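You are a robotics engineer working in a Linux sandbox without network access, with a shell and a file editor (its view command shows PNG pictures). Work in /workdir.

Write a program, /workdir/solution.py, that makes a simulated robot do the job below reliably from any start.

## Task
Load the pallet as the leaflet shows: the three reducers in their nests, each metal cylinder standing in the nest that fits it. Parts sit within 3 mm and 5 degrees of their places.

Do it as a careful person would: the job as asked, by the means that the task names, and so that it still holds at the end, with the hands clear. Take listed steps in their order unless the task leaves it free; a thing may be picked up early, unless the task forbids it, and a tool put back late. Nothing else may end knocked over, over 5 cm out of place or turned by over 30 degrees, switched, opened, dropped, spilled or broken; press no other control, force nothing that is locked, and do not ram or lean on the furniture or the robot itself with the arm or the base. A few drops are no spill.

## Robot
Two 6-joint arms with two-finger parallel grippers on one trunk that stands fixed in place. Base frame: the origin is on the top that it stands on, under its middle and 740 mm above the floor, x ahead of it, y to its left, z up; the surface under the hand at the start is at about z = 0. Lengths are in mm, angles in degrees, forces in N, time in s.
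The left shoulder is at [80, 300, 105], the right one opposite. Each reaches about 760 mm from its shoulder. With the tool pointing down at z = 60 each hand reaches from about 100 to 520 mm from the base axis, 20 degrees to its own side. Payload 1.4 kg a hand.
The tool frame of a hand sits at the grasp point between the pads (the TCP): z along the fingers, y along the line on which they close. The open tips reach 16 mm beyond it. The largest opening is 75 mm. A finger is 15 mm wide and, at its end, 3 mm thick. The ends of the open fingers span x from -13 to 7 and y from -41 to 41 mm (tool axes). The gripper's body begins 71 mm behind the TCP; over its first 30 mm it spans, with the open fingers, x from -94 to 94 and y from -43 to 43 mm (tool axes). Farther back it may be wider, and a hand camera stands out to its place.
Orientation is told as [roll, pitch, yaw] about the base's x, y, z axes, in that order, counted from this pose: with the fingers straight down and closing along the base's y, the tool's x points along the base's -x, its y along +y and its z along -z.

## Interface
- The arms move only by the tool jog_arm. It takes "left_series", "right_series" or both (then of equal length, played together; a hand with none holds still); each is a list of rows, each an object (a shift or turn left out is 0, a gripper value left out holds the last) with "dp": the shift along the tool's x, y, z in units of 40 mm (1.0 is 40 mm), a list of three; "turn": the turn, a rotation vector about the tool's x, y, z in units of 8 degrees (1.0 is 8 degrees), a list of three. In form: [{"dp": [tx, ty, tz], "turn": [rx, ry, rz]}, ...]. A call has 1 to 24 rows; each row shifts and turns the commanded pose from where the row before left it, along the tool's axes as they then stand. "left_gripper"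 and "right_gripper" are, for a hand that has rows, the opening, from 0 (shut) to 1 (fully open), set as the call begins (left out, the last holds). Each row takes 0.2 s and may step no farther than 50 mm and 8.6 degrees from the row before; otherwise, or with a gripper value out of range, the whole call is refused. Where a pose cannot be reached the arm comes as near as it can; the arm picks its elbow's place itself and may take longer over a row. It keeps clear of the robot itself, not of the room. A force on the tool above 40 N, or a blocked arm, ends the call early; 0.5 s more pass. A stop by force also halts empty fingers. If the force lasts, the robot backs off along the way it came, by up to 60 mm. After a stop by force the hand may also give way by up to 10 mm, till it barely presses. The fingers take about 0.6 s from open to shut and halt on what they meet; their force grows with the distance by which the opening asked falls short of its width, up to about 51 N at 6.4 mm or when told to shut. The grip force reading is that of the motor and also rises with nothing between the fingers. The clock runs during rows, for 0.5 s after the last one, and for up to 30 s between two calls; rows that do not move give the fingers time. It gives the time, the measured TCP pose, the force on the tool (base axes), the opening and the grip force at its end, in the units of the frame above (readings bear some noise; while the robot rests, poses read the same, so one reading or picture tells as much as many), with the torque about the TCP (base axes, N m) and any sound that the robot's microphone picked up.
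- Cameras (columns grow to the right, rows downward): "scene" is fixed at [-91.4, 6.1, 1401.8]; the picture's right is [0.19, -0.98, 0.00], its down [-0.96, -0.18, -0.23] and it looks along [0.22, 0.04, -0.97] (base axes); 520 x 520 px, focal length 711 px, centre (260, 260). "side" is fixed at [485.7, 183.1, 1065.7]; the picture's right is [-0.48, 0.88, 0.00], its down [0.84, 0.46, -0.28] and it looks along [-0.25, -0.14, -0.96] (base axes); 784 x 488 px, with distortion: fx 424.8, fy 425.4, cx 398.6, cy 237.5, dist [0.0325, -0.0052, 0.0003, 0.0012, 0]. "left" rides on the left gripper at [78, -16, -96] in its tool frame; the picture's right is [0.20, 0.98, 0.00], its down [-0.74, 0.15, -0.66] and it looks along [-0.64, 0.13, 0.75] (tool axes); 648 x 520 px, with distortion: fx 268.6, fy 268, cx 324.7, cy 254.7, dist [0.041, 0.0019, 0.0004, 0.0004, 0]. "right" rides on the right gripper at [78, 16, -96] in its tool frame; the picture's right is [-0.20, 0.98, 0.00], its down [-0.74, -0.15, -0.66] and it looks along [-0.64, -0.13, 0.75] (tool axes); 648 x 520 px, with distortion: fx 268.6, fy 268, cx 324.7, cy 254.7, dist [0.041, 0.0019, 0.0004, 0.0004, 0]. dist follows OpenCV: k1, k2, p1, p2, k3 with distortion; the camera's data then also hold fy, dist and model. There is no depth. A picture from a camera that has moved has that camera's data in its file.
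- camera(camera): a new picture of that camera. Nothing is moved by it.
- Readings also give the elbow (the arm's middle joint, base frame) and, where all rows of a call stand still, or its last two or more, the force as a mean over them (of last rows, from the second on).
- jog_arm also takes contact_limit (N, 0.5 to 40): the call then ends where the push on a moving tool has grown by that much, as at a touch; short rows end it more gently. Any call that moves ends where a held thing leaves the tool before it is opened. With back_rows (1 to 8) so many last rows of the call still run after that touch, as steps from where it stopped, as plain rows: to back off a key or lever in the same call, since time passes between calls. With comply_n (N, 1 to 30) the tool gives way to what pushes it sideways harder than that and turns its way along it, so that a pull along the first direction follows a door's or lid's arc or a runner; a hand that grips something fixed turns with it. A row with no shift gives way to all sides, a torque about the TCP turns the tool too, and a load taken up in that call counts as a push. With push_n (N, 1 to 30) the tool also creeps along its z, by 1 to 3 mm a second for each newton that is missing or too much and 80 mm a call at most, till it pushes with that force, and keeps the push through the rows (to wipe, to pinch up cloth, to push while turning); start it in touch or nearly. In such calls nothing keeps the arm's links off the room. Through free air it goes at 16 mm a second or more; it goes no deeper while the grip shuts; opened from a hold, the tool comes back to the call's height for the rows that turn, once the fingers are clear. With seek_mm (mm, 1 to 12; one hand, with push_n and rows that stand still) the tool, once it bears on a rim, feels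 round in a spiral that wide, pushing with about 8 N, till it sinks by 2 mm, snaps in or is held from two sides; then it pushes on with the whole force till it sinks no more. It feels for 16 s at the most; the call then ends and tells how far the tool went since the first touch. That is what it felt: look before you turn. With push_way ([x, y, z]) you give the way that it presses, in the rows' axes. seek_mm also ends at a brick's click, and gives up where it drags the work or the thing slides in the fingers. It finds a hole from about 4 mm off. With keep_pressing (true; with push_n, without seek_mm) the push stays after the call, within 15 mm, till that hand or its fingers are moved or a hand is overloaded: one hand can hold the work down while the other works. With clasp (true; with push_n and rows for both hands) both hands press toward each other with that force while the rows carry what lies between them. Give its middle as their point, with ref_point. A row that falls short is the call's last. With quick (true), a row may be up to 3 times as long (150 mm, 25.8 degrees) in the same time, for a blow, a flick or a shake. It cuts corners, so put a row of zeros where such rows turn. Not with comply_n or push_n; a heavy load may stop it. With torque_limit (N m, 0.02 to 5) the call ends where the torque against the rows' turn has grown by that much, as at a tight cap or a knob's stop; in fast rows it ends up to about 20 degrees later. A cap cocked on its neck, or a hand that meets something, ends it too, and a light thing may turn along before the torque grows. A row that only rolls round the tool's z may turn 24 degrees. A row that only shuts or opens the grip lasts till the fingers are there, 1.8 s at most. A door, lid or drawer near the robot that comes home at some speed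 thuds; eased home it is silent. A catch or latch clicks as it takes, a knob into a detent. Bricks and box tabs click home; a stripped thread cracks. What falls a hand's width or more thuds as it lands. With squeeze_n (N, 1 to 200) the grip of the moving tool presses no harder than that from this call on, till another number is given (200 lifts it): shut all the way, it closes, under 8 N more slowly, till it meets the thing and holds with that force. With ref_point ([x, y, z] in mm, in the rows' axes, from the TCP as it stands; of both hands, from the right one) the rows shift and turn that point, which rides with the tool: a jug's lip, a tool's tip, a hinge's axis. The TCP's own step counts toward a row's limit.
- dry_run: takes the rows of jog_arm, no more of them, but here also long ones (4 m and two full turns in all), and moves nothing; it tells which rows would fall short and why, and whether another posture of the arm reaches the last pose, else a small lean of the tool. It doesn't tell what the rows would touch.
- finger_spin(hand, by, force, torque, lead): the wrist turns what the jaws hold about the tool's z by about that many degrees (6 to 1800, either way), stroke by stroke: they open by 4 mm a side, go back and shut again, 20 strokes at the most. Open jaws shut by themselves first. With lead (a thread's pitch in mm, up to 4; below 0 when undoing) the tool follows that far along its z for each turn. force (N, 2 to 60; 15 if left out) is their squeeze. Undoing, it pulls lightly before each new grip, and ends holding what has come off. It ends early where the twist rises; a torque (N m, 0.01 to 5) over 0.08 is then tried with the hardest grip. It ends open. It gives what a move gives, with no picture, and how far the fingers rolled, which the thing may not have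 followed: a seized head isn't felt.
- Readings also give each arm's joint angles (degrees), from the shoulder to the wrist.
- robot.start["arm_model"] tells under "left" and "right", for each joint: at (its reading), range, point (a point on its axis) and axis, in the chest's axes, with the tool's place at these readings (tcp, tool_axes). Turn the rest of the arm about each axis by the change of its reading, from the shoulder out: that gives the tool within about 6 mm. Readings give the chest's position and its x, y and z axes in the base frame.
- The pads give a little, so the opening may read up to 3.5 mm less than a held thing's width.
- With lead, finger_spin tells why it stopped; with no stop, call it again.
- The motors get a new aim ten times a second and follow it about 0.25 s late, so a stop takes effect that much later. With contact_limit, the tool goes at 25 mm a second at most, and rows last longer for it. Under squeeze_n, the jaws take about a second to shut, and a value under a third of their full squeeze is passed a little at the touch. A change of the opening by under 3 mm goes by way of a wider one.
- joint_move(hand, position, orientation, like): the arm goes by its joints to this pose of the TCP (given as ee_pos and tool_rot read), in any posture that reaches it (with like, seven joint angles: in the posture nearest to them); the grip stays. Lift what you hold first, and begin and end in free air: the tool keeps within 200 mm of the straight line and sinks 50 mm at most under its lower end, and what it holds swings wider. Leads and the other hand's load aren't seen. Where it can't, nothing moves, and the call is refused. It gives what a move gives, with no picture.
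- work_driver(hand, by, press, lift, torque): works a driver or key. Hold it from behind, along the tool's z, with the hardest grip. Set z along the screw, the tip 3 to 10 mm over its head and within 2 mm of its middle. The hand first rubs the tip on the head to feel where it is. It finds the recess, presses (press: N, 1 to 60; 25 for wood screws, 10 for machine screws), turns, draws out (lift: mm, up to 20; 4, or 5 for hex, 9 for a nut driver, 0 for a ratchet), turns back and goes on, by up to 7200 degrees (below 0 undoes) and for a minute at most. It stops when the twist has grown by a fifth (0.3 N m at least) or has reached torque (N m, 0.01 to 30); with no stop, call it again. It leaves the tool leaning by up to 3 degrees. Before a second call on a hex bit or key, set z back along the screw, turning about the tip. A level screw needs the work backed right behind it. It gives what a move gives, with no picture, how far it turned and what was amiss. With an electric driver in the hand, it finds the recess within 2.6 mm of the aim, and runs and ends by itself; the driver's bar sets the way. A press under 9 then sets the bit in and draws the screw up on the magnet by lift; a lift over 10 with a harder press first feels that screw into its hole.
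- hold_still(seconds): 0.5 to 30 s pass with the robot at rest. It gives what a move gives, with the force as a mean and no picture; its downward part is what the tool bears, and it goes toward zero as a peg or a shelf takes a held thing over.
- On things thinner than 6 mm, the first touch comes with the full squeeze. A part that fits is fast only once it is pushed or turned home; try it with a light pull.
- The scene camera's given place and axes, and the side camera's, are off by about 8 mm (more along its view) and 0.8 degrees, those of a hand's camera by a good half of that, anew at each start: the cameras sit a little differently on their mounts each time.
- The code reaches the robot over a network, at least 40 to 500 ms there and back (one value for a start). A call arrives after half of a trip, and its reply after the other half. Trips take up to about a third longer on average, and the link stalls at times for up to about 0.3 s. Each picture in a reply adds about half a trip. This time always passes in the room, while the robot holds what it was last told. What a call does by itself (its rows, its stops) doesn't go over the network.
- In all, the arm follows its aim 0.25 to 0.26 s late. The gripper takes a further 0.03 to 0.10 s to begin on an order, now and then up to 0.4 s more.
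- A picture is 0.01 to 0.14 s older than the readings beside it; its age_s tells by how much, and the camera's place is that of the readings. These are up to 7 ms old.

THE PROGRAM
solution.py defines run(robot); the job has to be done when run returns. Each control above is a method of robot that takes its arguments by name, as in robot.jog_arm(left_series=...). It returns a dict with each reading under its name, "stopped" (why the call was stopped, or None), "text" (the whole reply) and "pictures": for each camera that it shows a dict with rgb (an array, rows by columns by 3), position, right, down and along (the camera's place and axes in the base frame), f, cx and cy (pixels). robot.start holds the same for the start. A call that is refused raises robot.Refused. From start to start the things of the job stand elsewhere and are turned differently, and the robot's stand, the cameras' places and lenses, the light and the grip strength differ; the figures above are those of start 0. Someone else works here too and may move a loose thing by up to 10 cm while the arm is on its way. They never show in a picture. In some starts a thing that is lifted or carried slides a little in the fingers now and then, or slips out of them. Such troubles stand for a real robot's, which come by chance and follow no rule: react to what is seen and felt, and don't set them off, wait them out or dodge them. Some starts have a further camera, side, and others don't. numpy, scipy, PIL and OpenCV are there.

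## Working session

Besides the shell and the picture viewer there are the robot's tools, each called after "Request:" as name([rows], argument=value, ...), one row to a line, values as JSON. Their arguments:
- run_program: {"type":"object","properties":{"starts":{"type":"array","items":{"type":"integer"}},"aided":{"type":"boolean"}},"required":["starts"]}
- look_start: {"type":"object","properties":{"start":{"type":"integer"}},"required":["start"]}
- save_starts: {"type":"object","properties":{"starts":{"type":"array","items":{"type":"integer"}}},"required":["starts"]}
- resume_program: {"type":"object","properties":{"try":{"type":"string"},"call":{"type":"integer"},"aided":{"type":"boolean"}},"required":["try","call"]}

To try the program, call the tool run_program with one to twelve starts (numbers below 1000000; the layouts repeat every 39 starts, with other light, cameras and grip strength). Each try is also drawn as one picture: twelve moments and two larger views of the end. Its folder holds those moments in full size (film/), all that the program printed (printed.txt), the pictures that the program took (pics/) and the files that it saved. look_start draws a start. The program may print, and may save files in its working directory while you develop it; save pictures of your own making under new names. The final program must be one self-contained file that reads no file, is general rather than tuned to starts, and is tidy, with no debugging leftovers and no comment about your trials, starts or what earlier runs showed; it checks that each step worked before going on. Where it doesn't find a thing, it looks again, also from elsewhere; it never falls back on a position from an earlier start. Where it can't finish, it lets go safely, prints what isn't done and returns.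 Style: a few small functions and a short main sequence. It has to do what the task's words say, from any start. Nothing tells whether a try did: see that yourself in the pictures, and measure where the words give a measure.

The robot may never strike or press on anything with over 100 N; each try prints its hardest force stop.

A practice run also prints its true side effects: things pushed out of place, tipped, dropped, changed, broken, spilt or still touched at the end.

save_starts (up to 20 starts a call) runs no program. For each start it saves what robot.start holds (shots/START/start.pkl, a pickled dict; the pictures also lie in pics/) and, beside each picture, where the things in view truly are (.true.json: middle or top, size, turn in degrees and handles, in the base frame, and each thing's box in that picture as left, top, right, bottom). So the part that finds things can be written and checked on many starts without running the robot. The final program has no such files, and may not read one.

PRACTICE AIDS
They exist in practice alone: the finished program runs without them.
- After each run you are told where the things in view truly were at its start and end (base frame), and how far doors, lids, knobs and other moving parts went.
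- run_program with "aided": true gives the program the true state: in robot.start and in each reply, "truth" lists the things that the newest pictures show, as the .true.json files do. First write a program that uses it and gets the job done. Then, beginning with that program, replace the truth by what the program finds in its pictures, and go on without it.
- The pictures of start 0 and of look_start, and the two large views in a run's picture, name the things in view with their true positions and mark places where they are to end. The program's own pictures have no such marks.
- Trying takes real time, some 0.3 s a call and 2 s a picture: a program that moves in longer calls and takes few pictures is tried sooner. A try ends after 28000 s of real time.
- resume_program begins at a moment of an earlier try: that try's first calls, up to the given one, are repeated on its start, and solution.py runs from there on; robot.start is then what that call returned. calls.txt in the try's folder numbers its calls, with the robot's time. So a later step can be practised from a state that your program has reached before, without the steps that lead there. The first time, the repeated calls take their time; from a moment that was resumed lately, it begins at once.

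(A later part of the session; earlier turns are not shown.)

```bash
cd /workdir && cat src/70_survey.py src/80_planning.py
```

```text
# ---------------------------------------------------------------- calibration and survey

OFFSET_DOUBT = np.array([1, 1, 1, 3, 3, 1.5])
MOUNT_DOUBT = np.array([1, 1, 1.5, 0.4, 0.4, 0.4])
SPOTS = TABLE[np.minimum(*(norm(TABLE - arm_base(side), axis=2) for side in SIDES)) < 680]    # those within reach
PLAY = np.array([0.8, 0.8, 0.8, 0.2, 0.2, 0.2])    # of a hand camera's pose around what the calibration predicts


def calibrate_mount(arm, views):
    """Finds the camera's true place on the hand from where the open fingers lie in its pictures."""
    view = copy(arm.first_view)
    view.image = np.percentile([seen.image for seen in views], 85, axis=0).astype(np.float32)
    view.pose, view.hidden = arm.given_mount, view.border
    fingers = finger_outline(arm.opening)
    shifts = [np.arange(-12, 13, 2), np.arange(-12, 13, 2), np.arange(-15, 16, 5), 0, 0, 0]
    frame = view.search(lambda eye: fingers, np.eye(4), view.pose, shifts, blur=2)
    fit = view.fit(lambda eye: fingers, frame, (5, 5, 5, 0.4, 0.4, 0.4), reaches=(5, 4, 3, 2), signed=True)
    arm.mount = inv(fit.frame) @ arm.given_mount
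    return fit.share


def sight_pallet(view, pallet, turn):
    """Fits the pallet in a picture whose camera may be turned by so many degrees from its believed pose."""
    turns = np.linspace(-turn, turn, 2 * int(turn) + 1)
    pallet = view.search(pallet_outline, pallet, view.pose, [0, 0, 0, turns, turns, turns[::3] / 2], blur=2)
    return view.fit(pallet_outline, pallet, (30, 30, 30, 4, 4, 4), view.pose, (7, 6, 4, 3, 2, 2), signed=True)


def calibrate_arms(cell, sightings):
    """Finds the joints' offsets, the cameras' mounts and the pallet's place that agree best with all sightings."""
    mounts, pallet = [arm.mount for arm in cell.arms], cell.pallet

    def misses(guess):
        cell.pallet = pallet @ flat_pose(*guess[:3])
        result = []
        for arm, mount, (offsets, change) in zip(cell.arms, mounts, guess[3:].reshape(2, 2, 6)):
            arm.offsets, arm.mount = offsets, mount @ pose(change[:3], change[3:])
            result += [offsets / OFFSET_DOUBT, change / MOUNT_DOUBT]
        for view, seen, weight in sightings:
            miss = cell.pallet @ inv(seen)
            miss = inv(forward(view.arm.side, view.readings + view.arm.offsets) @ view.arm.mount) @ miss
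            result.append(weight @ np.r_[miss[:3, 3], rotation_vector(miss)])
        return np.concatenate(result)

    rough = least_squares(misses, np.zeros(27), loss="soft_l1", f_scale=2)
    return misses(least_squares(misses, rough.x, loss="cauchy", f_scale=2).x)


def sightings_of(pallet, views, turn):
    sightings = []
    for view in views:
        view.update()
        if view.sight(apply(pallet, list(NESTS.values()))).sum() > 0.8:
            fit = sight_pallet(view, pallet, turn)
            if fit.share > 0.7 and fit.count > 180:
                spread = 4 * inv(fit.weight + 1e-6 * np.eye(6)) + np.diag(PLAY ** 2)
                sightings.append((view, inv(view.pose) @ fit.frame, np.linalg.cholesky(inv(spread)).T))
    return sightings


def sweep(cell, count):
    """Hand camera pictures of all of the table that is within reach."""
    views, spots = [], TABLE[::5, ::5].reshape(-1, 3)
    for arm in cell.arms:
        near = (norm((spots - arm_base(arm.side))[:, :2], axis=1) < 600) & (spots[:, 1] * SIDES[arm.side] > -50)
        views += cell.look_around(arm, spots[near], count)
    return views


def find_pallet(cell, views):
    """Looks for the pallet with the fixed cameras, with the arms in other poses, and at last in these views."""
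    guesses = [guess_pallet(view) for view in cell.fixed_views()]
    for arm in cell.arms * 2:
        if max(score for score, _ in guesses) < 4.2:
            cell.look_around(arm, TABLE[40:41, 160], 1, choice=20)
            guesses += [guess_pallet(view) for view in cell.fixed_views()]
    if max(score for score, _ in guesses) < 4.2:
        guesses += [guess_pallet(view) for view in views]
    score, cell.pallet = max(guesses, key=lambda guess: guess[0])
    if score < 2.5:
        raise Trouble("the pallet was not found")


def calibrate(cell, views):
    """Calibrates both arms on the pallet, and adds the pictures that it takes for this to views."""
    for arm in cell.arms:
        calibrate_mount(arm, [view for view in views if view.arm is arm])
    sightings = sightings_of(cell.pallet, views, 9)
    for arm in cell.arms[::-1]:
        for attempt in range(8):
            if attempt < 2 or sum(view.arm is arm for view, _, _ in sightings) < 3:
                views += cell.look_around(arm, apply(cell.pallet, [*NESTS.values(), BAR[1]]), 1, choice=60)
                sightings += sightings_of(cell.pallet, views[-1:], 9)
    if len({view.arm for view, _, _ in sightings}) < 2:
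        raise Trouble("a hand camera does not see the pallet")
    calibrate_arms(cell, sightings)
    for view in views:
        view.update()


def free_spots(cell, part, spots):
    return spots[cell.gaps(balls(spots + 5 * UP, 8), [part]) > 0]


def standing_poses(spots, height):
    return np.array(np.broadcast_arrays(spots + height * UP, UP))


def resting_poses(cell, part, spots):
    """Middles and axes of a part's body, were it to stand or lie on these spots."""
    length, height = part.body
    headings = cell.random.uniform(0, np.pi, 14 * len(spots))
    lying = np.tile(spots, (14, 1)) + part.radius * UP, np.c_[np.cos(headings), np.sin(headings), 0 * headings]
    return np.concatenate([lying] + [standing_poses(spots, z) for z in {height, length / 2}], 1)


def leaning_poses(cell, part, spots):
    """Random middles and axes of a part's body, over those of these spots that are on or by the pallet."""
    spots = np.tile(spots[(abs(apply(inv(cell.pallet), spots)[:, :2]) < (PLATE_LENGTH / 2 + 30, 85)).all(1)], (300, 1))
    heights = cell.random.uniform(10, NEST_TOP + 18 + part.body[1], (len(spots), 1))
    return np.array([spots + heights * UP, unit(cell.random.normal(size=spots.shape) * (1, 1, 1.5))])


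def best_poses(cell, part, views, poses, count, spacing, blur):
    """So many of these middles and axes, spaced apart, that leave room for the part and suit the pictures best."""
    (middles, axes), length = poses, part.body[0]
    lowest = middles[:, 2] - part.radius * norm(axes[:, :2], axis=1) - length / 2 * abs(axes[:, 2])
    room = cell.gaps(balls(middles, min(part.radius, length / 2)), [part])
    middles, axes = poses = poses[:, (lowest > -10) & (room > -8)]
    scores, best = evidence(views, part, middles, axes, blur), []
    for _ in range(count):
        best.append(scores.argmax())
        scores[norm(middles - middles[best[-1]], axis=1) + 25 * norm(np.cross(axes, axes[best[-1]]), axis=1) < spacing] = -1
    return poses[:, best]


def unlikeliness(cell, part, frame):
    """0 for a part that rests freely on the table; more if it touches things, and much more if it is in them or afloat."""
    skin = apply(frame, [circle(z * UP, radius)[::4, 0] for *_, radius, low, high in part.tubes for z in np.linspace(low, high, 5)])
    gap = cell.gaps(balls(skin, 0), [part]).min()
    if gap < 6:
        return 0.08 + max(-4 - gap, 0) / 30
    return 0.3 * (skin[..., 2].min() > 10 or 17 < lean(frame) % 90 < 73)


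def confirm(cell, part, views, frame):
    """Fits a part, from near this pose, to the best pictures of it; gives a score that is high if all agree, and the pose."""
    middle, in_front = pose(part.height / 2 * UP), cell.tubes(but=[part])
    views = sorted(views, key=lambda view: -view.sight(frame[None, :3, 3])[0])[:4]
    for turn in (5, 1):
        fits = [view.fit(part.all_edges, frame, (3, 3, 3, turn, turn, 0.01), frame @ middle, (5, 3, 2), in_front=in_front)
                for view in views]
        mean = np.average([fit.frame @ middle for fit in fits], 0, [fit.count * fit.share ** 2 + 1e-9 for fit in fits])
        frame = pointing(mean[:3, 3], unit(mean[:3, 2])) @ inv(middle)
    shares = [max(fit.share, 0.1) for fit in fits if fit.weight.any()]
    shares += [0.2] * (3 - len(shares))
    return np.prod(shares) ** (1 / len(shares)) - unlikeliness(cell, part, frame), frame


def locate(cell, part, views, poses):
    """The best score and pose of a part with its body near one of these middles and axes, either way round."""
    frames = [pointing(middle, axis) @ pose(-part.body[1] * UP) for middle, axis in zip(*poses)]
    if part.bore:
        frames = [frame @ pose(shift * UP) for start in frames for frame in (start, part.turned_over(start)) for shift in (0, part.rim)]
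    score, frame = max((confirm(cell, part, views, frame) for frame in frames), key=lambda result: result[0])
    log("locate", part.name, score, frame[:3, 3], frame[:3, 2])
    return score, pose((*frame[:2, 3], 0)) if lean(frame) < 10 and frame[2, 3] < 10 else frame


def search_closely(cell, part, views, spots):
    """Locates a part in any pose over these spots; the poses that suit the pictures are varied and tried again."""
    poses = np.concatenate([resting_poses(cell, part, spots), leaning_poses(cell, part, spots)], 1)
    for spread, count in ((4, 80), (4, 60), (3, 40), (2, 30), (2, 20), (1, 12)):
        middles, axes = best_poses(cell, part, views, poses, count, 14, blur=max(spread / 2, 1))
        shifts, turns = cell.random.normal(size=(2, 200, count, 3)) * np.linspace(0, spread, 200)[:, None, None]
        poses = np.reshape([middles + shifts, unit(axes + turns / 25)], (2, -1, 3))
    return locate(cell, part, views, best_poses(cell, part, views, poses, 8, 14, blur=1))


def find_part(cell, part, near):
    """Finds a part however it stands or lies: by close looks around this point, and else all over the table."""
    spots, overview, found = SPOTS, [], []
    for attempt in range(7):
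        distance = norm((spots - near)[:, :2], axis=1)
        around = spots[distance < (70 if attempt else 130)]
        found.append(search_closely(cell, part, cell.look_around(cell.nearest_arm(near), around[::9], 4), around))
        score, frame = max(found, key=lambda result: result[0])
        if score > 0.45 - 0.02 * attempt:
            return cell.note(part, frame)
        spots = spots[distance > (25 if attempt else 0)]
        overview += sweep(cell, 7) if attempt % 3 == 0 else []
        poses = resting_poses(cell, part, free_spots(cell, part, spots))
        near = locate(cell, part, overview, best_poses(cell, part, overview, poses, 16, 45, blur=2))[1][:3, 3]
    raise Trouble(f"the {part.name} was not found")


def survey(cell):
    """Calibrates the arms and finds the pallet, the leaflet and all parts."""
    for arm in cell.arms:
        arm.move(PARKED)
    views = sweep(cell, 8)
    find_pallet(cell, views)
    calibrate(cell, views)
    cell.leaflet = find_leaflet(views)
    for part in sorted(PARTS, key=lambda part: (part.hue is None, -part.radius)):
        poses = standing_poses(free_spots(cell, part, SPOTS), part.body[1])
        score, frame = locate(cell, part, views, best_poses(cell, part, views, poses, 3, 45, blur=2))
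        if score > 0.52:
            cell.note(part, frame)
        else:
            find_part(cell, part, frame[:3, 3])


# ---------------------------------------------------------------- choosing arm and grip

# The fingers' angles to a part's axis: for loading it, and after a fall for standing it up, for laying it down
# from upside down, and for just moving it.
TILTS, RAISING_TILTS = (-3, 4, 11, 18, 25, 32, 39), (45, 52, 60, 68, -45, -52)
LAYING_TILT = -132
OTHER_TILTS = (80, 92, 104, 116, -64, -76, -88, -100, -116, LAYING_TILT, -150, -165, 180)
CARRY_HEIGHT, LOOK_DISTANCE = 115.0, 115.0
RELAY_COST, DETOUR_COST = 4.0, 40.0


@dataclass
class Stance:
    """How an arm holds a part in some place."""
    cost: float
    arm: Arm
    part: Part
    frame: np.ndarray    # the part's pose
    grip: np.ndarray     # the tool's pose in that

    @property
    def tool(self):
        return self.frame @ self.grip

    def backed(self, distance):
        """The joint angles with the tool drawn back along its fingers."""
        return self.arm.raised(self.tool @ pose((0, 0, -distance)), 0)

    def lifted(self):
        """The joint angles with the part above all others."""
        return self.arm.raised(self.tool, CARRY_HEIGHT - apply(self.frame, self.part.rims())[:, 2].min())


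def cramped(spots):
    """Which spots are so near the robot's body that the arms may refuse to go there."""
    return cdist(spots[:, :2], FIXTURES[:, :2]).min(1) < 190


def strain(joints):
    return max(abs(joints[0]) - 55, 0) / 8 + abs(joints[4] - 90) / 40 + abs(joints[5]) / 70 + 15 / max(joint_room(joints), 1)


def best_stance(cell, arm, part, frame, grip):
    """The way to turn the hand about a part that keeps it clearest of the joints' stops and of other things, and the part in view."""
    in_nest = norm((frame - cell.seat(part))[:3, 3]) < 6
    but = cell.own_nest(part) if in_nest else [part]
    stances = [Stance(0, arm, part, end @ flat_pose(0, 0, spin), grip)
               for end in part.ends_up(frame) for spin in range(0, 360, 10)]
    options = [(inverse(arm.side, stance.tool), stance) for stance in stances if stance.tool[2, 2] < -0.3]
    best = Stance(np.inf, arm, part, frame, grip)
    for joints, stance in sorted((option for option in options if arm.room(option[0]) > 4), key=lambda option: strain(option[0])):
        if strain(joints) > best.cost:
            break
        above = inverse(arm.side, pose((part.rim + 12 if in_nest else 20) * UP) @ stance.tool)
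        way = [stance.backed(LOOK_DISTANCE), stance.lifted(), stance.backed(45), above, joints]
        if min(map(arm.room, way)) < 3 or way[0][0] > 95:
            continue
        gap = min(cell.clearance(arm, step, part.opening, but, loaded=False) for step in way)
        stance.cost = max(strain(joints), strain(above)) + 50 / gap if gap > 1 else np.inf
        hidden = crosses(apply(frame, part.rims()), apply(stance.tool, arm.mount[:3, 3]), cell.tubes(but)).mean()
        stance.cost += 6 * hidden + cell.random.uniform(0, cell.setbacks)
        doubtful = cramped(frame[None, :3, 3]) or max(step[2] for step in way) > 135
        if stance.cost < best.cost and (not doubtful or arm.allows([tucked(way[0])] + way)):
            best = stance
    return best


def grips_at(cell, part, frame, arms, tilts=TILTS):
    """The stances in which these arms can take hold of a part in this pose, the best first."""
    stances = []
    for arm, tilt in product(arms, tilts):
        stances.append(best_stance(cell, arm, part, frame, part.grip(tilt)))
        stances[-1].cost += min(abs(tilt - 18) / 8, 4)
    return sorted((stance for stance in stances if stance.cost < np.inf), key=lambda stance: stance.cost)


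def best_transfer(cell, stances, goal):
    """Which of these stances takes the part to goal at the least cost: that cost, and the stance."""
    best = np.inf, None
    for stance in stances:
        if stance.cost < best[0]:
            cost = stance.cost + best_stance(cell, stance.arm, stance.part, goal, stance.grip).cost
            best = (cost, stance) if cost < best[0] else best
    return best


def open_spots(cell, part, arms, distance, count):
    """Free spots of the table, some way apart, that are roomy and about this far from the arms' feet."""
    spots = TABLE[20:115:4, 50:-50:4].reshape(-1, 3)
    room = np.minimum(cell.gaps(balls(spots + 5 * UP, part.radius), [part]), cell.to_walls(spots) - 100)
    stretch = abs(cdist(spots[:, :2], [arm_base(arm.side)[:2] for arm in arms]) - distance).max(1)
    costs, chosen = stretch / 60 + 100 / np.maximum(room, 1) + 100 * cramped(spots), []
    while len(chosen) < count and costs.min() < 15:
        chosen.append(spots[costs.argmin()])
        costs[norm(spots - chosen[-1], axis=1) < 45] = np.inf
    return chosen


def lying(part, spot, heading, slope):
    """The pose of a part that lies on a spot. Only a reducer slopes; it comes to rest with its flange raised."""
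    axis = unit(unit(heading * (1, 1, 0)) + slope * bool(part.bore) * UP)
    return pointing((*spot[:2], part.radius), axis) @ pose(-part.body[1] * UP)


def resting_places(cell, part, arm):
    """Poses in which this arm may put a part on the table: standing, lying crosswise, or upside down."""
    standing = [pose(spot) for distance in (330, 430) for spot in open_spots(cell, part, [arm], distance, 3)]
    crosswise = [lying(part, spot, np.cross(way, spot - arm_base(arm.side)), -0.13)
                 for spot, way in product(open_spots(cell, part, [arm], 300, 10), (UP, -UP))]
    return standing + crosswise + [place @ pose(part.height * UP, (0, 180, 0)) for place in standing if part.bore]


def onward_cost(cell, part, place):
    """About what it costs to take a part from this place on the table to its nest."""
    middle = apply(place, part.body[1] * UP)
    arms = [cell.nearest_arm(middle)]
    if lean(place) > 135:
        return min([np.inf] + [stance.cost for stance in grips_at(cell, part, place, arms, [LAYING_TILT])]) + 3 * DETOUR_COST
    if lean(place) > 45:
        stances = grips_at(cell, part, lying(part, middle, place[:3, 2], 0.22), arms, RAISING_TILTS[:2])
        return best_transfer(cell, stances, flat_pose(*middle[:2]))[0] + 2 * DETOUR_COST
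    stances = grips_at(cell, part, place, cell.arms, TILTS[1::2])
    return min([best_transfer(cell, stances, cell.seat(part))[0]] + [stance.cost + DETOUR_COST for stance in stances])


def plan(cell, part):
    """The stance for picking a part up, and where to set it down on the way, if no arm does well in one go."""
    start, seat = cell.places[part], cell.seat(part)
    least, chosen = best_transfer(cell, grips_at(cell, part, start, cell.arms), seat)
    stop = None
    if least > 3 * RELAY_COST:
        first = grips_at(cell, part, start, cell.arms, TILTS + (RAISING_TILTS + OTHER_TILTS) * bool(lean(start) > 10))
        last = grips_at(cell, part, seat, cell.arms)
        arms = [stance.arm for stance in first[:1] + last[:1]]
        between = [pose(spot) for spot in open_spots(cell, part, arms, 300, 6)] if first and last else []
        for place in between and between + resting_places(cell, part, arms[0]):
            cost, stance = best_transfer(cell, first, place)
            if cost + 2 * RELAY_COST < least:
                cost += RELAY_COST + onward_cost(cell, part, place)
                if cost < least:
                    least, chosen, stop = cost, stance, place
    if chosen is None:
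        raise Trouble(f"no arm can take the {part.name} to its nest")
    return chosen, stop
```

```bash
cd /workdir && cat src/85_handling.py src/90_main.py dev/tail_dev.py
```

```text
# ---------------------------------------------------------------- picking up

def spot_part(view, part, frame):
    """The pose of a part in a picture from some way off."""
    shifts = np.stack(np.meshgrid(*[np.arange(-36, 37, 2.0)] * 2, 0), -1).reshape(-1, 3)
    scores = likeness(view, part, apply(frame, part.body[1] * UP) + shifts, frame[:3, 2]) - norm(shifts, axis=1) / 300
    log("spot", scores.max(), shifts[scores.argmax()])
    if scores.max() < 0.2:
        raise Trouble(f"the {part.name} is no longer where it was seen")
    return pose(shifts[scores.argmax()]) @ frame


def track(view, part, frame, in_front, rough):
    """The pose of a part that is within a few millimetres of frame, or, if that is rough, also some degrees off."""
    span, turn = (14, 4) if rough else (4, 0.01)
    pivot, shifts = pose(apply(frame, part.height / 2 * UP)), np.arange(-span, span + 1, 2)
    frame = view.search(part.all_edges, frame, pivot, [shifts, shifts, (-2, 0, 2), 0, 0, 0], blur=1)
    pivot = frame @ pose(part.height / 2 * UP)
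    fit = view.fit(part.outline, frame, (5, 5, 3, turn, turn, 0.01), pivot, (4, 3, 2, 2), in_front=in_front)
    log("pick", fit.share, fit.frame[:3, 3], lean(fit.frame))
    if fit.share < 0.3:
        raise Trouble(f"the {part.name} is no longer where it was seen")
    return fit.frame


def look_from(cell, stance):
    """A picture of a stance's place from some way off, with the fingers open."""
    cell.park(cell.other(stance.arm))
    stance.arm.set_opening(stance.part.opening)
    cell.travel(stance.arm, stance.backed(LOOK_DISTANCE))
    return stance.arm.look()


def approach(cell, stance):
    """Steers the open fingers around a part by sight."""
    arm, part, standing = stance.arm, stance.part, lean(stance.frame) < 1
    view = look_from(cell, stance)
    stance.frame = spot_part(view, part, stance.frame)
    for step in range(8):
        in_front = cell.tubes(but=cell.own_nest(part))
        stance.frame = track(view, part, stance.frame, in_front, rough=step < 2 and not standing)
        distance = norm(stance.tool[:3, 3] - view.tool[:3, 3])
        log("    miss", (inv(view.tool) @ stance.tool)[:3, 3])
        if distance < 1.5 + 0.5 * step:
            return
        if step == 0:
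            arm.reach(stance.backed(45), tolerance=6)
        else:
            if distance > 30:
                arm.reach(stance.backed(20), tolerance=4)
            arm.reach(stance.backed(0), tolerance=1.5)
        view = arm.look()
    raise Trouble(f"the fingers did not get around the {part.name}")


def take(cell, stance):
    """Closes the fingers on a part and lifts it."""
    arm, part = stance.arm, stance.part
    arm.set_opening(0)
    log("grip", arm.opening, 2 * part.radius)
    if not arm.holds(part):
        raise Trouble(f"the fingers did not close on the {part.name}")
    arm.part, arm.held, arm.empty_lag = part, inv(stance.grip), arm.lag.copy()
    del cell.places[part]
    arm.move(arm.raised(stance.tool, 55), pace=0.5)
    arm.reach(stance.lifted(), tolerance=8, pace=1)


# ---------------------------------------------------------------- putting down

def look_with_load(arm):
    """A picture that measures anew how the part sits in the fingers, and then has that part masked."""
    view, part = arm.look(), arm.part
    bare = copy(view)
    bare.hidden = view.border
    frame = view.tool @ arm.held
    pivot = pose(view.tool[:3, 3] - frame[:3, 3]) @ frame
    slides = [np.arange(-9, 10, 1.5), 0, np.arange(-18, 7, 1.5), 0, np.arange(-12, 13, 3), 0]
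    stayed, slid = (bare.fit(part.outline, start, (3, 1, 3, 0.4, 1.5, 0.01), pivot, (5, 3, 2, 2))
                    for start in (frame, bare.search(part.outline, frame, pivot, slides, blur=1)))
    fit = slid if slid.share > stayed.share + 0.1 else stayed
    log("held", stayed.share, slid.share, (inv(frame) @ fit.frame)[:3, 3], rotation_vector(inv(frame) @ fit.frame))
    if fit.share > 0.3:
        arm.held = inv(view.tool) @ fit.frame
    view.hide(apply(view.tool @ arm.held, part.rims(16)))
    return view


def carry(cell, arm, places):
    """Takes the held part to above the first of these poses that will do; gives the pose that it is to have there."""
    for place in places:
        stance = best_stance(cell, arm, arm.part, place, inv(arm.held))
        if stance.cost < np.inf:
            cell.travel(arm, stance.lifted())
            return stance.frame
    raise Trouble(f"the {arm.part.name} cannot be set down as it is held")


def lower(arm, goal, beyond):
    """Lowers the held part to the level of goal, never aiming far below where it is; gives the height that is left."""
    start = arm.tool

    def height(tool):
        return (tool @ arm.held - goal)[2, 3]

    for step in range(6):
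        aim = max(height(arm.tool) - 15 - 2 * step, -beyond)
        arm.move(inverse(arm.side, pose((aim - height(start)) * UP) @ start), pace=0.15, free=False)
        log("   lower", aim, (inv(goal) @ arm.tool @ arm.held)[:3, 3])
        if aim == -beyond:
            break
    return height(arm.tool)


def let_go(cell, arm, place):
    """Opens the fingers and draws them back a little."""
    arm.set_opening(arm.part.opening)
    cell.note(arm.release(), place)
    arm.move(arm.raised(arm.tool @ pose((0, 0, -45)), 0), pace=0.6)


def back_off(arm):
    """Raises the hand till its fingers, and what they hold, are above all parts."""
    rise = CARRY_HEIGHT - arm.spheres(arm.joints, arm.opening)[:, 2].min()
    if rise > 0:
        arm.move(arm.raised(arm.tool, rise), pace=0.7)


def set_down(cell, arm, places):
    """Puts the held part on the table in one of these poses."""
    part, frame = arm.part, carry(cell, arm, places)
    for height in (45, 16):
        look_with_load(arm)
        arm.reach(arm.raised(frame @ inv(arm.held), height), tolerance=3)
    lower(arm, frame, beyond=14)
    arm.move(arm.joints, free=False)
    let_go(cell, arm, frame)
    back_off(arm)
    if lean(frame) > 45:
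        find_part(cell, part, frame[:3, 3])


def track_pallet(view, pallet, nest, load):
    """Fits the pallet with this load in a close picture of one nest."""
    outline, pivot, shifts = partial(pallet_outline, load=load), pallet @ pose(nest), np.arange(-12, 13, 2)
    frame = view.search(outline, pallet, pivot, [shifts, shifts, shifts[4:9:2], 0, 0, 0], blur=1)
    fit = view.fit(outline, frame, (4, 4, 3, 0.5, 0.5, 1), pivot, (5, 3, 2, 2))
    log("pallet", fit.share, fit.count, (inv(pallet) @ fit.frame @ pose(nest))[:3, 3] - nest, rotation_vector(inv(pallet) @ fit.frame))
    return fit


def line_up(cell, arm, pallet, aim):
    """Brings the held part by sight to just over aim, its pose on the pallet; gives the pallet's pose as last seen."""
    part = arm.part
    for step in range(12):
        view = look_with_load(arm)
        fit = track_pallet(view, pallet, NESTS[part.nest], cell.seated)
        if fit.share > 0.5 and fit.count > 40:
            pallet = fit.frame
        elif step > 0 or view.shows(apply(pallet @ aim, part.rims())).all():
            raise Trouble("the pallet is no longer where it was seen")
        now = inv(pallet @ aim) @ view.tool @ arm.held
        miss, height = norm(now[:2, 3]), now[2, 3] - part.rim
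        log("   line", now[:3, 3], lean(now), arm.opening)
        if height < 9 and miss < 1 + 0.15 * step and lean(now) < 3:
            return pallet
        far = height > 40 or miss > 12 or lean(now) > 6
        tool = pallet @ aim @ inv(arm.held)
        if lean(now) < 2.5 and not far:
            tool = pose((pallet @ aim - view.tool @ arm.held)[:3, 3]) @ view.tool
        arm.reach(arm.raised(tool, part.rim + (20 if far else 5)), tolerance=3 if far else 1)
    raise Trouble(f"the {part.name} could not be lined up")


def insert(cell, arm):
    """Lines the held part up over its nest and lowers it in; if it sticks, it aims a little differently."""
    part, pallet = arm.part, cell.pallet
    seat = inv(pallet) @ carry(cell, arm, [cell.seat(part)])
    for ahead in (-0.9, -0.9, 0.6, -2.4, -0.9):
        pallet = line_up(cell, arm, pallet, seat @ pose((ahead, 0, 0)))
        over = arm.joints
        if lower(arm, pallet @ seat, beyond=4) < 5:
            let_go(cell, arm, cell.seat(part))
            return pallet
        arm.move(over, pace=0.3, free=False)
    raise Trouble(f"the {part.name} does not go into its nest")


def is_seated(cell, view, pallet, part):
    """Whether a close picture shows this part down in its nest."""
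    load, nest = {part, *cell.seated}, NESTS[part.nest]
    pallet = track_pallet(view, pallet, nest, load).frame
    seat = pallet @ pose(nest)
    fit = view.fit(partial(seated_outline, part=part, load=load), pallet, (0.7, 0.7, 4, 0.7, 0.7, 0.01), seat, (4, 3, 2, 2))
    miss = inv(seat) @ fit.frame @ pose(nest)
    log("seated", part.name, fit.share, fit.count, miss[:3, 3])
    return fit.share > 0.45 and norm(miss[:3, 3] - UP) < 3


# ---------------------------------------------------------------- the job

def advance(cell, part):
    """Takes a part to its nest, or to a better place on its way there."""
    stance, stop = plan(cell, part)
    arm = stance.arm
    log("PLAN", part.name, arm.side, stance.cost, np.degrees(np.arctan2(stance.grip[0, 2], -stance.grip[2, 2])), stop if stop is None else np.r_[stop[:3, 3], lean(stop)])
    approach(cell, stance)
    take(cell, stance)
    if stop is not None:
        return set_down(cell, arm, [stop] + resting_places(cell, part, arm))
    pallet = insert(cell, arm)
    if not is_seated(cell, arm.look(), pallet, part):
        raise Trouble(f"the {part.name} is not seen down in its nest")
    cell.seated.append(part)
    back_off(arm)


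def free_hands(cell):
    """Leaves both hands empty, open and raised; what they still hold is put on the table."""
    for arm in cell.arms:
        if arm.part and arm.holds(arm.part):
            back_off(arm)
            set_down(cell, arm, resting_places(cell, arm.part, arm))
        elif arm.part:
            cell.note(arm.release(), flat_pose(*arm.tool[:2, 3]))
        if 3 < arm.opening < OPEN - 5:
            arm.set_opening(arm.opening + 12)
        with suppress(Trouble):
            back_off(arm)
        arm.set_opening(OPEN)


def relocate_pallet(cell):
    """Looks whether the pallet is still in its place, and else where it is now."""
    for _ in range(3):
        nests = apply(cell.pallet, list(NESTS.values()))
        views = cell.look_around(cell.nearest_arm(cell.pallet[:3, 3]), nests, 2)
        fit = max((track_pallet(view, cell.pallet, PLATE_TOP * UP, cell.seated) for view in views), key=lambda fit: fit.count)
        if fit.share > 0.7 and fit.count > 150:
            cell.pallet = flat_pose(*fit.frame[:2, 3], bearing(fit.frame[:, 0]))
            return cell.places.update({part: cell.seat(part) for part in cell.seated})
        find_pallet(cell, views)
    raise Trouble("the pallet was not found")


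def review(cell, part):
    """Takes a new look at a part's nest, from a second side if need be, and tells whether the part sits in it."""
    for stance in grips_at(cell, part, cell.seat(part), cell.arms, TILTS[1::2])[:2]:
        if is_seated(cell, look_from(cell, stance), cell.pallet, part):
            return True
    return False


def take_stock(cell, part):
    """After a trouble: frees the hands and looks where the pallet and this part are now."""
    free_hands(cell)
    relocate_pallet(cell)
    near = cell.places[part][:3, 3]
    if part not in cell.seated and norm((near - cell.seat(part)[:3, 3])[:2]) < 30 and review(cell, part):
        cell.note(part, cell.seat(part))
        cell.seated.append(part)
    if part not in cell.seated:
        find_part(cell, part, near)


def load(cell, part, troubled=False):
    """Gets one part into its nest, with as many tries as are reasonable."""
    cell.setbacks = 0
    for _ in range(12):
        try:
            if troubled:
                take_stock(cell, part)
            troubled = False
            if part in cell.seated:
                return
            advance(cell, part)
        except (Trouble, cell.robot.Refused) as trouble:
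            print(f"Looking again: {trouble}.")
            troubled, cell.setbacks = True, cell.setbacks + 1
    raise Trouble(f"the {part.name} could not be loaded")


def inspect(cell):
    """Looks at all parts once more, and loads those cylinders again that are not down in their nests."""
    for part in sorted(PARTS, key=lambda part: part.nest):
        with suppress(Trouble, cell.robot.Refused):
            if review(cell, part):
                continue
        cell.seated.remove(part)
        if not part.bore:
            load(cell, part, troubled=True)


def withdraw(cell):
    """Leaves the hands empty and parked."""
    for _ in range(3):
        with suppress(Trouble, cell.robot.Refused):
            free_hands(cell)
            return [cell.park(arm) for arm in cell.arms]


def run(robot):
    cell = Cell(robot)
    try:
        survey(cell)
        for part in PARTS:
            load(cell, part)
        inspect(cell)
    except (Trouble, robot.Refused) as trouble:
        print(f"Stopped: {trouble}.")
    withdraw(cell)
    missing = [part.name for part in PARTS if part not in cell.seated]
    print("Not done: " + ", ".join(missing) if missing else "The pallet is loaded.")


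import pickle
_LOG=[]
def log(*a):
    f=lambda x:(np.array2string(x,precision=1,suppress_small=True,floatmode='fixed') if isinstance(x,np.ndarray) else f'{x:.2f}' if isinstance(x,(float,np.floating)) else str(x))
    _LOG.append(f'[{len(_SPY.log)}] '+' '.join(map(f,a)))
class Spy:
    def __init__(s,robot): s.r=robot;s.start=robot.start;s.log=[];s.Refused=robot.Refused
    def __getattr__(s,n):
        def f(**k):
            r=getattr(s.r,n)(**k);s.log.append((n,k,{a:({c:{x:y for x,y in q.items() if x!='rgb'} for c,q in b.items()} if a=='pictures' else b) for a,b in r.items()}))
            if r.get('stopped'):log('STOP',r['time'],r['text'].split('\n')[-1])
            return r
        return f
_run=run;_print=print
def print(*a): log('PRINT',*a);_print(*a)
def run(robot):
    global _SPY
    _SPY=Spy(robot)
    if not {'left','right','scene'}<=set(robot.start.get('pictures') or {}):
        st=dict(robot.hold_still(seconds=2));st['pictures']={c:robot.camera(camera=c)['pictures'][c] for c in ('scene','left','right')};_SPY.start=st
    try: _run(_SPY)
    finally:
        open('trace.txt','w').write('\n'.join(_LOG))
        pickle.dump((_SPY.start,_SPY.log),open('log.pkl','wb'))
```

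```bash
cd /workdir && grep -n -E "PLAN|PRINT|STOP|line|lower|seated" runs/020_start30/trace.txt | cut -c1-110 | head -150
```

```text
8:[76] PLAN blue reducer left 2.46 18.00 None
21:[95]    line [ -3.2  -4.8 102.7] 1.03 56.40
24:[98]    line [ 1.2 -0.2 37.4] 0.05 56.40
27:[101]    line [-0.5  0.0 22.4] 0.08 56.40
28:[102]    lower 7.37 [-1.4 -0.2  9.4]
29:[103]    lower -4 [-0.7 -0.1  1.1]
31:[106] seated blue reducer 0.95 52 [ 0.4 -0.1  0.2]
32:[122] PLAN red reducer left 2.36 18.00 None
37:[128] PRINT Looking again: the red reducer is no longer where it was seen.
41:[168] PLAN red reducer left 2.39 18.00 None
52:[184]    line [-6.6 -6.3 99.2] 1.27 57.00
55:[187]    line [-0.8  3.8 36.3] 0.82 57.00
58:[191]    line [ 0.3  0.1 22.5] 0.92 57.00
59:[192]    lower 7.46 [-0.1  0.3  6.1]
60:[193]    lower -4 [0.1 0.4 1.1]
62:[196] seated red reducer 0.98 57 [-0.1 -0.1  0.2]
63:[202] PLAN green reducer left 6.92 -3.00 None
74:[219]    line [  2.9  -1.5 100.4] 0.28 56.10
77:[222]    line [ 0.4  0.6 36.4] 0.18 56.10
80:[226]    line [-5.5 -1.4 20.5] 0.78 56.10
83:[228]    line [-0.5  0.8 23.8] 0.83 56.10
84:[229]    lower 8.82 [0.3 0.6 9.3]
85:[230]    lower -4 [0.7 1.2 0.1]
87:[233] seated green reducer 0.88 54 [ 0.6 -0.0  0.8]
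88:[248] PLAN steel cylinder right 2.23 18.00 None
99:[268]    line [ 1.6  1.1 99.2] 0.51 39.70
102:[271]    line [ 2.0 -0.1 51.0] 0.66 39.70
105:[275]    line [ 0.7 -0.3 37.7] 0.40 39.70
106:[276]    lower 22.73 [-2.1  1.3 23.8]
107:[277]    lower 6.82 [-2.2  1.1  7.9]
108:[278]    lower -4 [-2.3  0.9  2.3]
110:[281] seated steel cylinder 0.96 45 [-0.3 -0.4  1.9]
111:[291] PLAN copper cylinder right 1.47 18.00 None
122:[308]    line [ 1.2  4.1 97.1] 1.55 24.50
125:[310]    line [-1.5 -0.1 52.0] 0.92 24.50
128:[314]    line [-1.6 -2.4 35.0] 0.84 24.50
131:[318]    line [ 1.5 -1.1 36.3] 1.48 24.50
134:[321]    line [ 1.1 -0.7 35.7] 1.70 24.50
135:[322]    lower 20.72 [ 2.9 -0.2 33.4]
136:[323]    lower 16.38 [ 3.3  0.1 33.0]
137:[324]    lower 13.98 [ 3.7  0.1 33.0]
138:[325]    lower 12.01 [ 4.6  0.2 33.0]
139:[326]    lower 9.97 [ 6.4 -0.4 32.6]
140:[327]    lower 7.66 [ 6.8 -0.9 32.7]
143:[329]    line [ 2.7 -2.5 38.2] 2.02 24.50
146:[333]    line [ 3.7 -0.8 37.7] 2.02 24.50
149:[337]    line [ 1.8 -0.2 37.7] 1.90 24.50
152:[339]    line [ 1.1 -0.2 35.7] 2.39 24.50
153:[340]    lower 20.65 [ 0.9  0.8 33.7]
154:[341]    lower 16.69 [ 1.1  0.7 33.4]
155:[342]    lower 14.36 [ 1.4  0.7 33.4]
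156:[343]    lower 12.41 [ 1.6  0.2 33.3]
157:[344]    lower 10.32 [ 1.7  0.4 33.2]
158:[345]    lower 8.24 [ 1.9  0.5 33.1]
161:[347]    line [ 1.2 -0.7 36.6] 2.49 24.50
164:[350]    line [ 0.4 -0.9 36.7] 2.94 24.50
165:[351]    lower 21.66 [ 2.4 -0.6 33.6]
166:[352]    lower 16.59 [ 2.7 -0.1 33.4]
167:[353]    lower 14.38 [ 2.9 -0.5 33.3]
168:[354]    lower 12.32 [ 3.2  0.0 33.2]
169:[355]    lower 10.22 [ 3.9  0.0 33.0]
170:[356]    lower 8.05 [ 4.0 -0.4 33.0]
173:[358]    line [ 4.4 -2.4 36.9] 3.04 24.50
176:[361]    line [ 1.1 -1.5 36.2] 0.15 24.50
179:[364]    line [ 1.4 -0.2 37.1] 0.14 24.50
182:[368]    line [ 3.3 -1.1 36.9] 0.32 24.50
185:[372]    line [ 0.8 -0.3 37.3] 0.64 24.50
186:[373]    lower 22.28 [-2.7  0.5 22.7]
187:[374]    lower 5.71 [-2.3  0.9  6.8]
188:[375]    lower -4 [-3.3  1.0  1.7]
190:[378] seated copper cylinder 0.97 54 [-0.4 -0.3  1.0]
191:[441] PLAN aluminium cylinder left 3.41 32.00 None
204:[465]    line [ -7.9  -3.8 103.6] 0.57 49.60
207:[468]    line [-0.4  1.6 36.6] 0.12 49.60
210:[470]    line [-0.3  0.4 23.7] 0.51 49.60
211:[471]    lower 8.65 [-0.5 -1.2  8.2]
212:[472]    lower -4 [-0.8 -0.3  1.4]
214:[475] seated aluminium cylinder 0.94 57 [0.7 0.4 1.4]
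215:[476] PLAN brass cylinder right 3.35 32.00 None
226:[493]    line [ 0.9  8.3 90.5] 1.33 31.60
229:[497]    line [ 1.8 -3.7 52.0] 0.58 31.60
232:[499]    line [ 0.5 -1.2 36.8] 0.75 31.60
235:[502]    line [ 1.0 -1.1 37.0] 0.87 31.60
236:[503]    lower 21.95 [10.6  0.5 33.1]
237:[504]    lower 16.10 [14.1  2.2 32.8]
238:[505]    lower 13.91 [14.2  2.5 32.8]
239:[506]    lower 11.88 [14.6  1.3 32.9]
240:[507]    lower 9.93 [15.0  1.0 32.8]
241:[508]    lower 7.83 [21.6  2.0 32.7]
244:[510]    line [ 3.3 -1.1 40.2] 0.85 31.60
247:[514]    line [-1.4 -1.6 34.6] 2.68 31.60
250:[517]    line [ 1.6  0.8 36.4] 0.82 31.60
253:[521]    line [ 2.2 -2.2 38.2] 0.99 31.60
256:[525]    line [ 1.1  0.4 35.1] 1.21 31.60
257:[526]    lower 20.15 [12.0  2.3 33.3]
258:[527]    lower 16.40 [12.3  3.2 33.0]
259:[528]    lower 14.13 [12.7  4.1 32.9]
260:[529]    lower 12.04 [17.8  3.7 32.9]
261:[530]    lower 10.07 [18.0  3.3 32.9]
262:[531]    lower 8.09 [18.2  4.4 32.8]
265:[533]    line [ 1.9  0.1 35.7] 1.11 31.60
268:[537]    line [ 2.3 -0.1 36.8] 1.21 31.60
271:[541]    line [ 3.3 -1.5 37.1] 1.18 31.60
274:[544]    line [ 2.2 -1.5 37.0] 1.12 31.60
277:[548]    line [ 3.0 -0.3 38.2] 0.88 31.60
280:[550]    line [ 2.9 -0.2 36.6] 0.82 31.60
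283:[553]    line [ 2.0 -2.4 36.9] 0.75 31.60
286:[557]    line [ 3.0 -0.2 36.2] 0.61 31.60
289:[561]    line [ 2.3 -0.4 36.8] 0.50 31.60
292:[563]    line [ 1.3 -0.6 36.1] 0.48 31.60
293:[564]    lower 21.14 [13.1  2.7 33.5]
294:[565]    lower 16.66 [15.5  2.1 33.3]
295:[566]    lower 14.48 [15.8  2.3 33.4]
296:[567]    lower 12.58 [16.3  1.6 33.3]
297:[568]    lower 10.48 [16.7  1.7 33.2]
298:[569]    lower 8.42 [16.7  3.1 33.3]
301:[571]    line [ 5.0 -1.8 35.2] 0.42 31.60
304:[575]    line [ 1.9 -1.6 41.4] 0.94 31.60
307:[579]    line [ 3.1 -1.0 36.8] 1.28 31.60
310:[583]    line [ 0.6 -1.2 33.2] 0.99 31.60
311:[584]    lower 18.14 [-2.2  0.0 26.8]
312:[585]    lower 9.82 [-2.3 -1.8 12.0]
313:[586]    lower -4 [-1.5 -1.2  1.2]
315:[589] seated brass cylinder 0.89 46 [-0.2 -0.6  1.0]
317:[598] seated blue reducer 0.95 44 [-0.0  0.3  0.9]
319:[604] seated steel cylinder 0.82 46 [-0.2 -0.2  2.4]
321:[655] seated red reducer 0.94 49 [-0.5 -0.3  0.1]
323:[718] seated copper cylinder 0.74 45 [-0.1 -0.4  1.2]
325:[772] seated aluminium cylinder 0.98 65 [-0.7  0.1  1.8]
327:[790] seated green reducer 0.86 39 [-0.1 -0.6 -0.1]
329:[796] seated brass cylinder 0.89 51 [ 0.4 -0.3  1.3]
330:[801] PRINT The pallet is loaded.
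```

```bash
cd /workdir && cat dev/t_joint.py; OMP_NUM_THREADS=1 python3 dev/t_joint.py 020_start30 496 512 2>&1 | tail -50
```

```text
# t_joint.py run side from to: commanded joints vs readings
from replay import *
import sys
st,lg=load_log(sys.argv[1]);side=sys.argv[2];r=R();r.start=st;a=Arm(r,side);C=forward(side,a.command)
for i,(n,k,rep) in enumerate(lg,1):
    if n=='joint_move' and k['hand']==side:
        C=pose(k['position']);C[:3,:3]=Rotation.from_euler('xyz',k['orientation'],degrees=True).as_matrix();C=C@FINGERS_DOWN
    if n=='jog_arm' and side+'_series' in k:
        Q=[]
        for row in k[side+'_series']: C=C@pose(np.array(row['dp'])*40,np.array(row.get('turn',[0,0,0]))*8);Q.append(inverse(side,C))
        q0=a.readings;a.read(rep)
        if int(sys.argv[3])<=i<=int(sys.argv[4]) and len(Q)>2: print(i,"cmd",Q[-1],"moved",(a.readings-q0)[:5],'lead-q',(Q[-2]-a.readings)[:5],'rest-q',(Q[-1]-a.readings)[:5])
print(a.readings)
Traceback (most recent call last):
  File "/workdir/dev/t_joint.py", line 4, in <module>
    st,lg=load_log(sys.argv[1]);side=sys.argv[2];r=R();r.start=st;a=Arm(r,side);C=forward(side,a.command)
                                                                    ~~~^^^^^^^^
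  File "/workdir/solution.py", line 572, in __init__
    self.read(robot.start)
    ~~~~~~~~~^^^^^^^^^^^^^
  File "/workdir/solution.py", line 588, in read
    tool = pose(reply[self.side + "_ee_pos"])
                ~~~~~^^^^^^^^^^^^^^^^^^^^^^^
KeyError: '496_ee_pos'
```

```bash
cd /workdir && OMP_NUM_THREADS=1 python3 dev/t_joint.py 020_start30 right 494 530 2>&1 | tail -50
```

```text
494 cmd [72.84 16.15 87.27 40.21 96.63  7.68] moved [-1.12 -1.58 11.95 -9.69  0.5 ] lead-q [-0.72 -3.96  1.23 -4.73  1.34] rest-q [-0.21 -2.29 -0.23 -4.09  0.44]
495 cmd [72.96 15.76 87.54 39.12 96.55  7.55] moved [-0.02 -0.98  1.09 -1.96 -0.11] lead-q [ 0.36 -3.56  0.54 -4.4  -0.29] rest-q [-0.07 -1.7  -1.05 -3.22  0.48]
496 cmd [73.05 15.96 87.25 39.21 96.53  7.53] moved [ 0.03  0.11 -0.51  0.09 -0.04] lead-q [ 0.53  0.14 -2.13 -2.2   0.08] rest-q [-0.01 -1.61 -0.83 -3.22  0.5 ]
498 cmd [73.39 15.93 90.64 35.66 96.79  8.03] moved [ 0.4  -0.13  3.6  -3.64  0.19] lead-q [ 0.57 -2.07  0.3  -4.29  1.41] rest-q [-0.06 -1.52 -1.04 -3.13  0.57]
500 cmd [73.44 15.9  90.58 35.55 96.75  8.11] moved [-0.01  0.02 -0.08  0.05 -0.01] lead-q [ 0.63 -2.06 -1.25 -2.66  1.28] rest-q [-0.   -1.57 -1.02 -3.29  0.54]
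501 cmd [73.48 15.91 90.58 35.53 96.75  8.15] moved [ 0.04  0.04 -0.08  0.05  0.07] lead-q [ 0.45 -0.   -1.83 -4.25  0.47] rest-q [-0.   -1.59 -0.95 -3.37  0.46]
503 cmd [73.27 16.36 93.46 32.09 96.62  8.  ] moved [-0.15  0.51  1.16 -3.82 -0.12] lead-q [-0.06  0.19  2.05 -4.13  0.44] rest-q [-0.06 -1.66  0.78 -2.98  0.44]
504 cmd [73.27 16.55 94.55 30.81 96.62  8.  ] moved [ 0.15 -0.19  0.76 -1.57  0.03] lead-q [-0.37  0.48  2.38 -3.84 -0.22] rest-q [-0.21 -1.28  1.11 -2.69  0.41]
505 cmd [73.27 16.63 94.95 30.34 96.62  8.  ] moved [ 0.04 -0.28  0.51 -0.54  0.01] lead-q [-0.91  0.93  2.27 -1.76 -0.33] rest-q [-0.25 -0.92  1.   -2.63  0.4 ]
506 cmd [73.27 16.71 95.32 29.89 96.62  8.  ] moved [-0.18 -0.15  0.28 -0.34 -0.06] lead-q [-0.75  1.15  2.36 -1.62 -0.29] rest-q [-0.08 -0.7   1.08 -2.72  0.46]
507 cmd [73.27 16.78 95.66 29.47 96.62  8.  ] moved [-0.05  0.07 -0.07 -0.01 -0.03] lead-q [-0.32  1.16  2.77 -2.18 -0.06] rest-q [-0.03 -0.69  1.5  -3.14  0.49]
508 cmd [73.27 16.87 96.03 29.01 96.62  8.  ] moved [ 0.05 -0.01  0.76 -2.25  0.16] lead-q [-0.06  1.25  2.39 -2.5  -0.05] rest-q [-0.08 -0.6   1.11 -1.35  0.33]
509 cmd [73.27 16.   90.51 35.4  96.62  8.  ] moved [ 0.06  0.26 -3.96  7.96 -0.01] lead-q [-0.47  0.05 -1.72 -1.78 -0.51] rest-q [-0.14 -1.72 -0.45 -2.93  0.34]
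511 cmd [73.44 15.66 91.39 33.98 96.79  8.07] moved [ 0.04 -0.01  0.46 -0.85  0.04] lead-q [ 0.66 -3.91  1.24 -4.64  1.27] rest-q [-0.02 -2.05 -0.04 -3.49  0.47]
512 cmd [73.44 15.42 91.93 33.85 96.76  8.06] moved [-0.02 -0.08  0.49 -0.11 -0.01] lead-q [ 0.07 -4.19  1.56 -4.71 -0.02] rest-q [ 0.   -2.22  0.02 -3.52  0.46]
513 cmd [73.44 15.28 92.18 33.79 96.75  8.07] moved [ 0.05 -0.46  0.93 -0.17 -0.07] lead-q [ 0.17 -4.01  1.01 -4.44  0.09] rest-q [-0.04 -1.9  -0.66 -3.4   0.51]
515 cmd [73.57 13.11 95.91 29.6  96.7   7.53] moved [ 0.23 -2.33  3.48 -3.78  0.05] lead-q [ 0.54 -3.78  1.02 -5.05  1.05] rest-q [-0.15 -1.73 -0.42 -3.81  0.42]
516 cmd [73.51 13.26 95.88 29.39 96.68  7.55] moved [ 0.01  0.34 -0.1  -0.34  0.02] lead-q [-0.76  0.03 -0.85 -5.03 -0.17] rest-q [-0.22 -1.93 -0.34 -3.68  0.38]
518 cmd [73.38 13.26 95.89 29.33 96.56  7.32] moved [-0.07 -0.36  0.41 -0.06 -0.04] lead-q [-0.61 -3.5   0.65 -3.18  0.05] rest-q [-0.28 -1.57 -0.75 -3.67  0.31]
519 cmd [73.35 13.39 95.72 29.33 96.55  7.3 ] moved [-0.11  0.27 -0.2   0.03 -0.02] lead-q [-0.83  0.09 -1.97 -4.03 -0.46] rest-q [-0.19 -1.7  -0.71 -3.71  0.31]
520 cmd [73.34 13.41 95.65 29.33 96.5   7.25] moved [-0.07 -0.04 -0.23 -0.04  0.02] lead-q [-0.34 -1.06 -1.78 -4.35 -0.52] rest-q [-0.14 -1.64 -0.56 -3.67  0.24]
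522 cmd [73.52 13.33 95.95 28.96 96.65  7.36] moved [ 0.42 -0.03 -0.02 -0.14  0.03] lead-q [ 0.35 -3.49  1.05 -5.23  1.31] rest-q [-0.38 -1.68 -0.25 -3.89  0.36]
523 cmd [73.43 13.34 96.16 28.96 96.66  7.28] moved [-0.17  0.1   0.54 -0.45 -0.07] lead-q [-0.91 -1.36  0.82 -4.76  0.71] rest-q [-0.3  -1.78 -0.58 -3.44  0.43]
524 cmd [73.41 13.34 96.07 29.06 96.67  7.23] moved [ 0.06 -0.06 -0.01  0.19  0.14] lead-q [-0.59 -2.9  -1.92 -2.31  1.04] rest-q [-0.37 -1.72 -0.65 -3.53  0.3 ]
526 cmd [73.29 14.03 98.87 25.53 96.49  7.03] moved [-0.21  0.22  1.55 -4.63 -0.23] lead-q [-0.28  0.57  1.99 -3.69  0.34] rest-q [-0.28 -1.25  0.59 -2.42  0.34]
527 cmd [73.29 14.19 99.53 24.71 96.49  7.03] moved [ 0.13 -0.07  0.25 -0.37  0.11] lead-q [-0.35  0.79  2.4  -1.62  0.33] rest-q [-0.42 -1.02  1.01 -2.88  0.24]
528 cmd [73.29 14.29 99.93 24.22 96.49  7.03] moved [-0.    0.09 -0.08 -0.04 -0.26] lead-q [-0.97  0.81  2.88 -2.15 -0.25] rest-q [-0.41 -1.01  1.48 -3.33  0.5 ]
529 cmd [ 73.29  14.38 100.29  23.76  96.49   7.03] moved [-0.09 -0.04  0.67 -1.83  0.15] lead-q [-0.88  0.94  2.57 -3.2   1.26] rest-q [-0.32 -0.87  1.17 -1.96  0.35]
530 cmd [ 73.29  14.48 100.62  23.33  96.49   7.03] moved [-0.05 -0.05  0.11 -0.17 -0.02] lead-q [-0.45  1.08  2.8  -0.96  0.53] rest-q [-0.27 -0.73  1.4  -2.22  0.37]
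[  5.73 -43.2   86.11  77.6   96.52   3.01]
```

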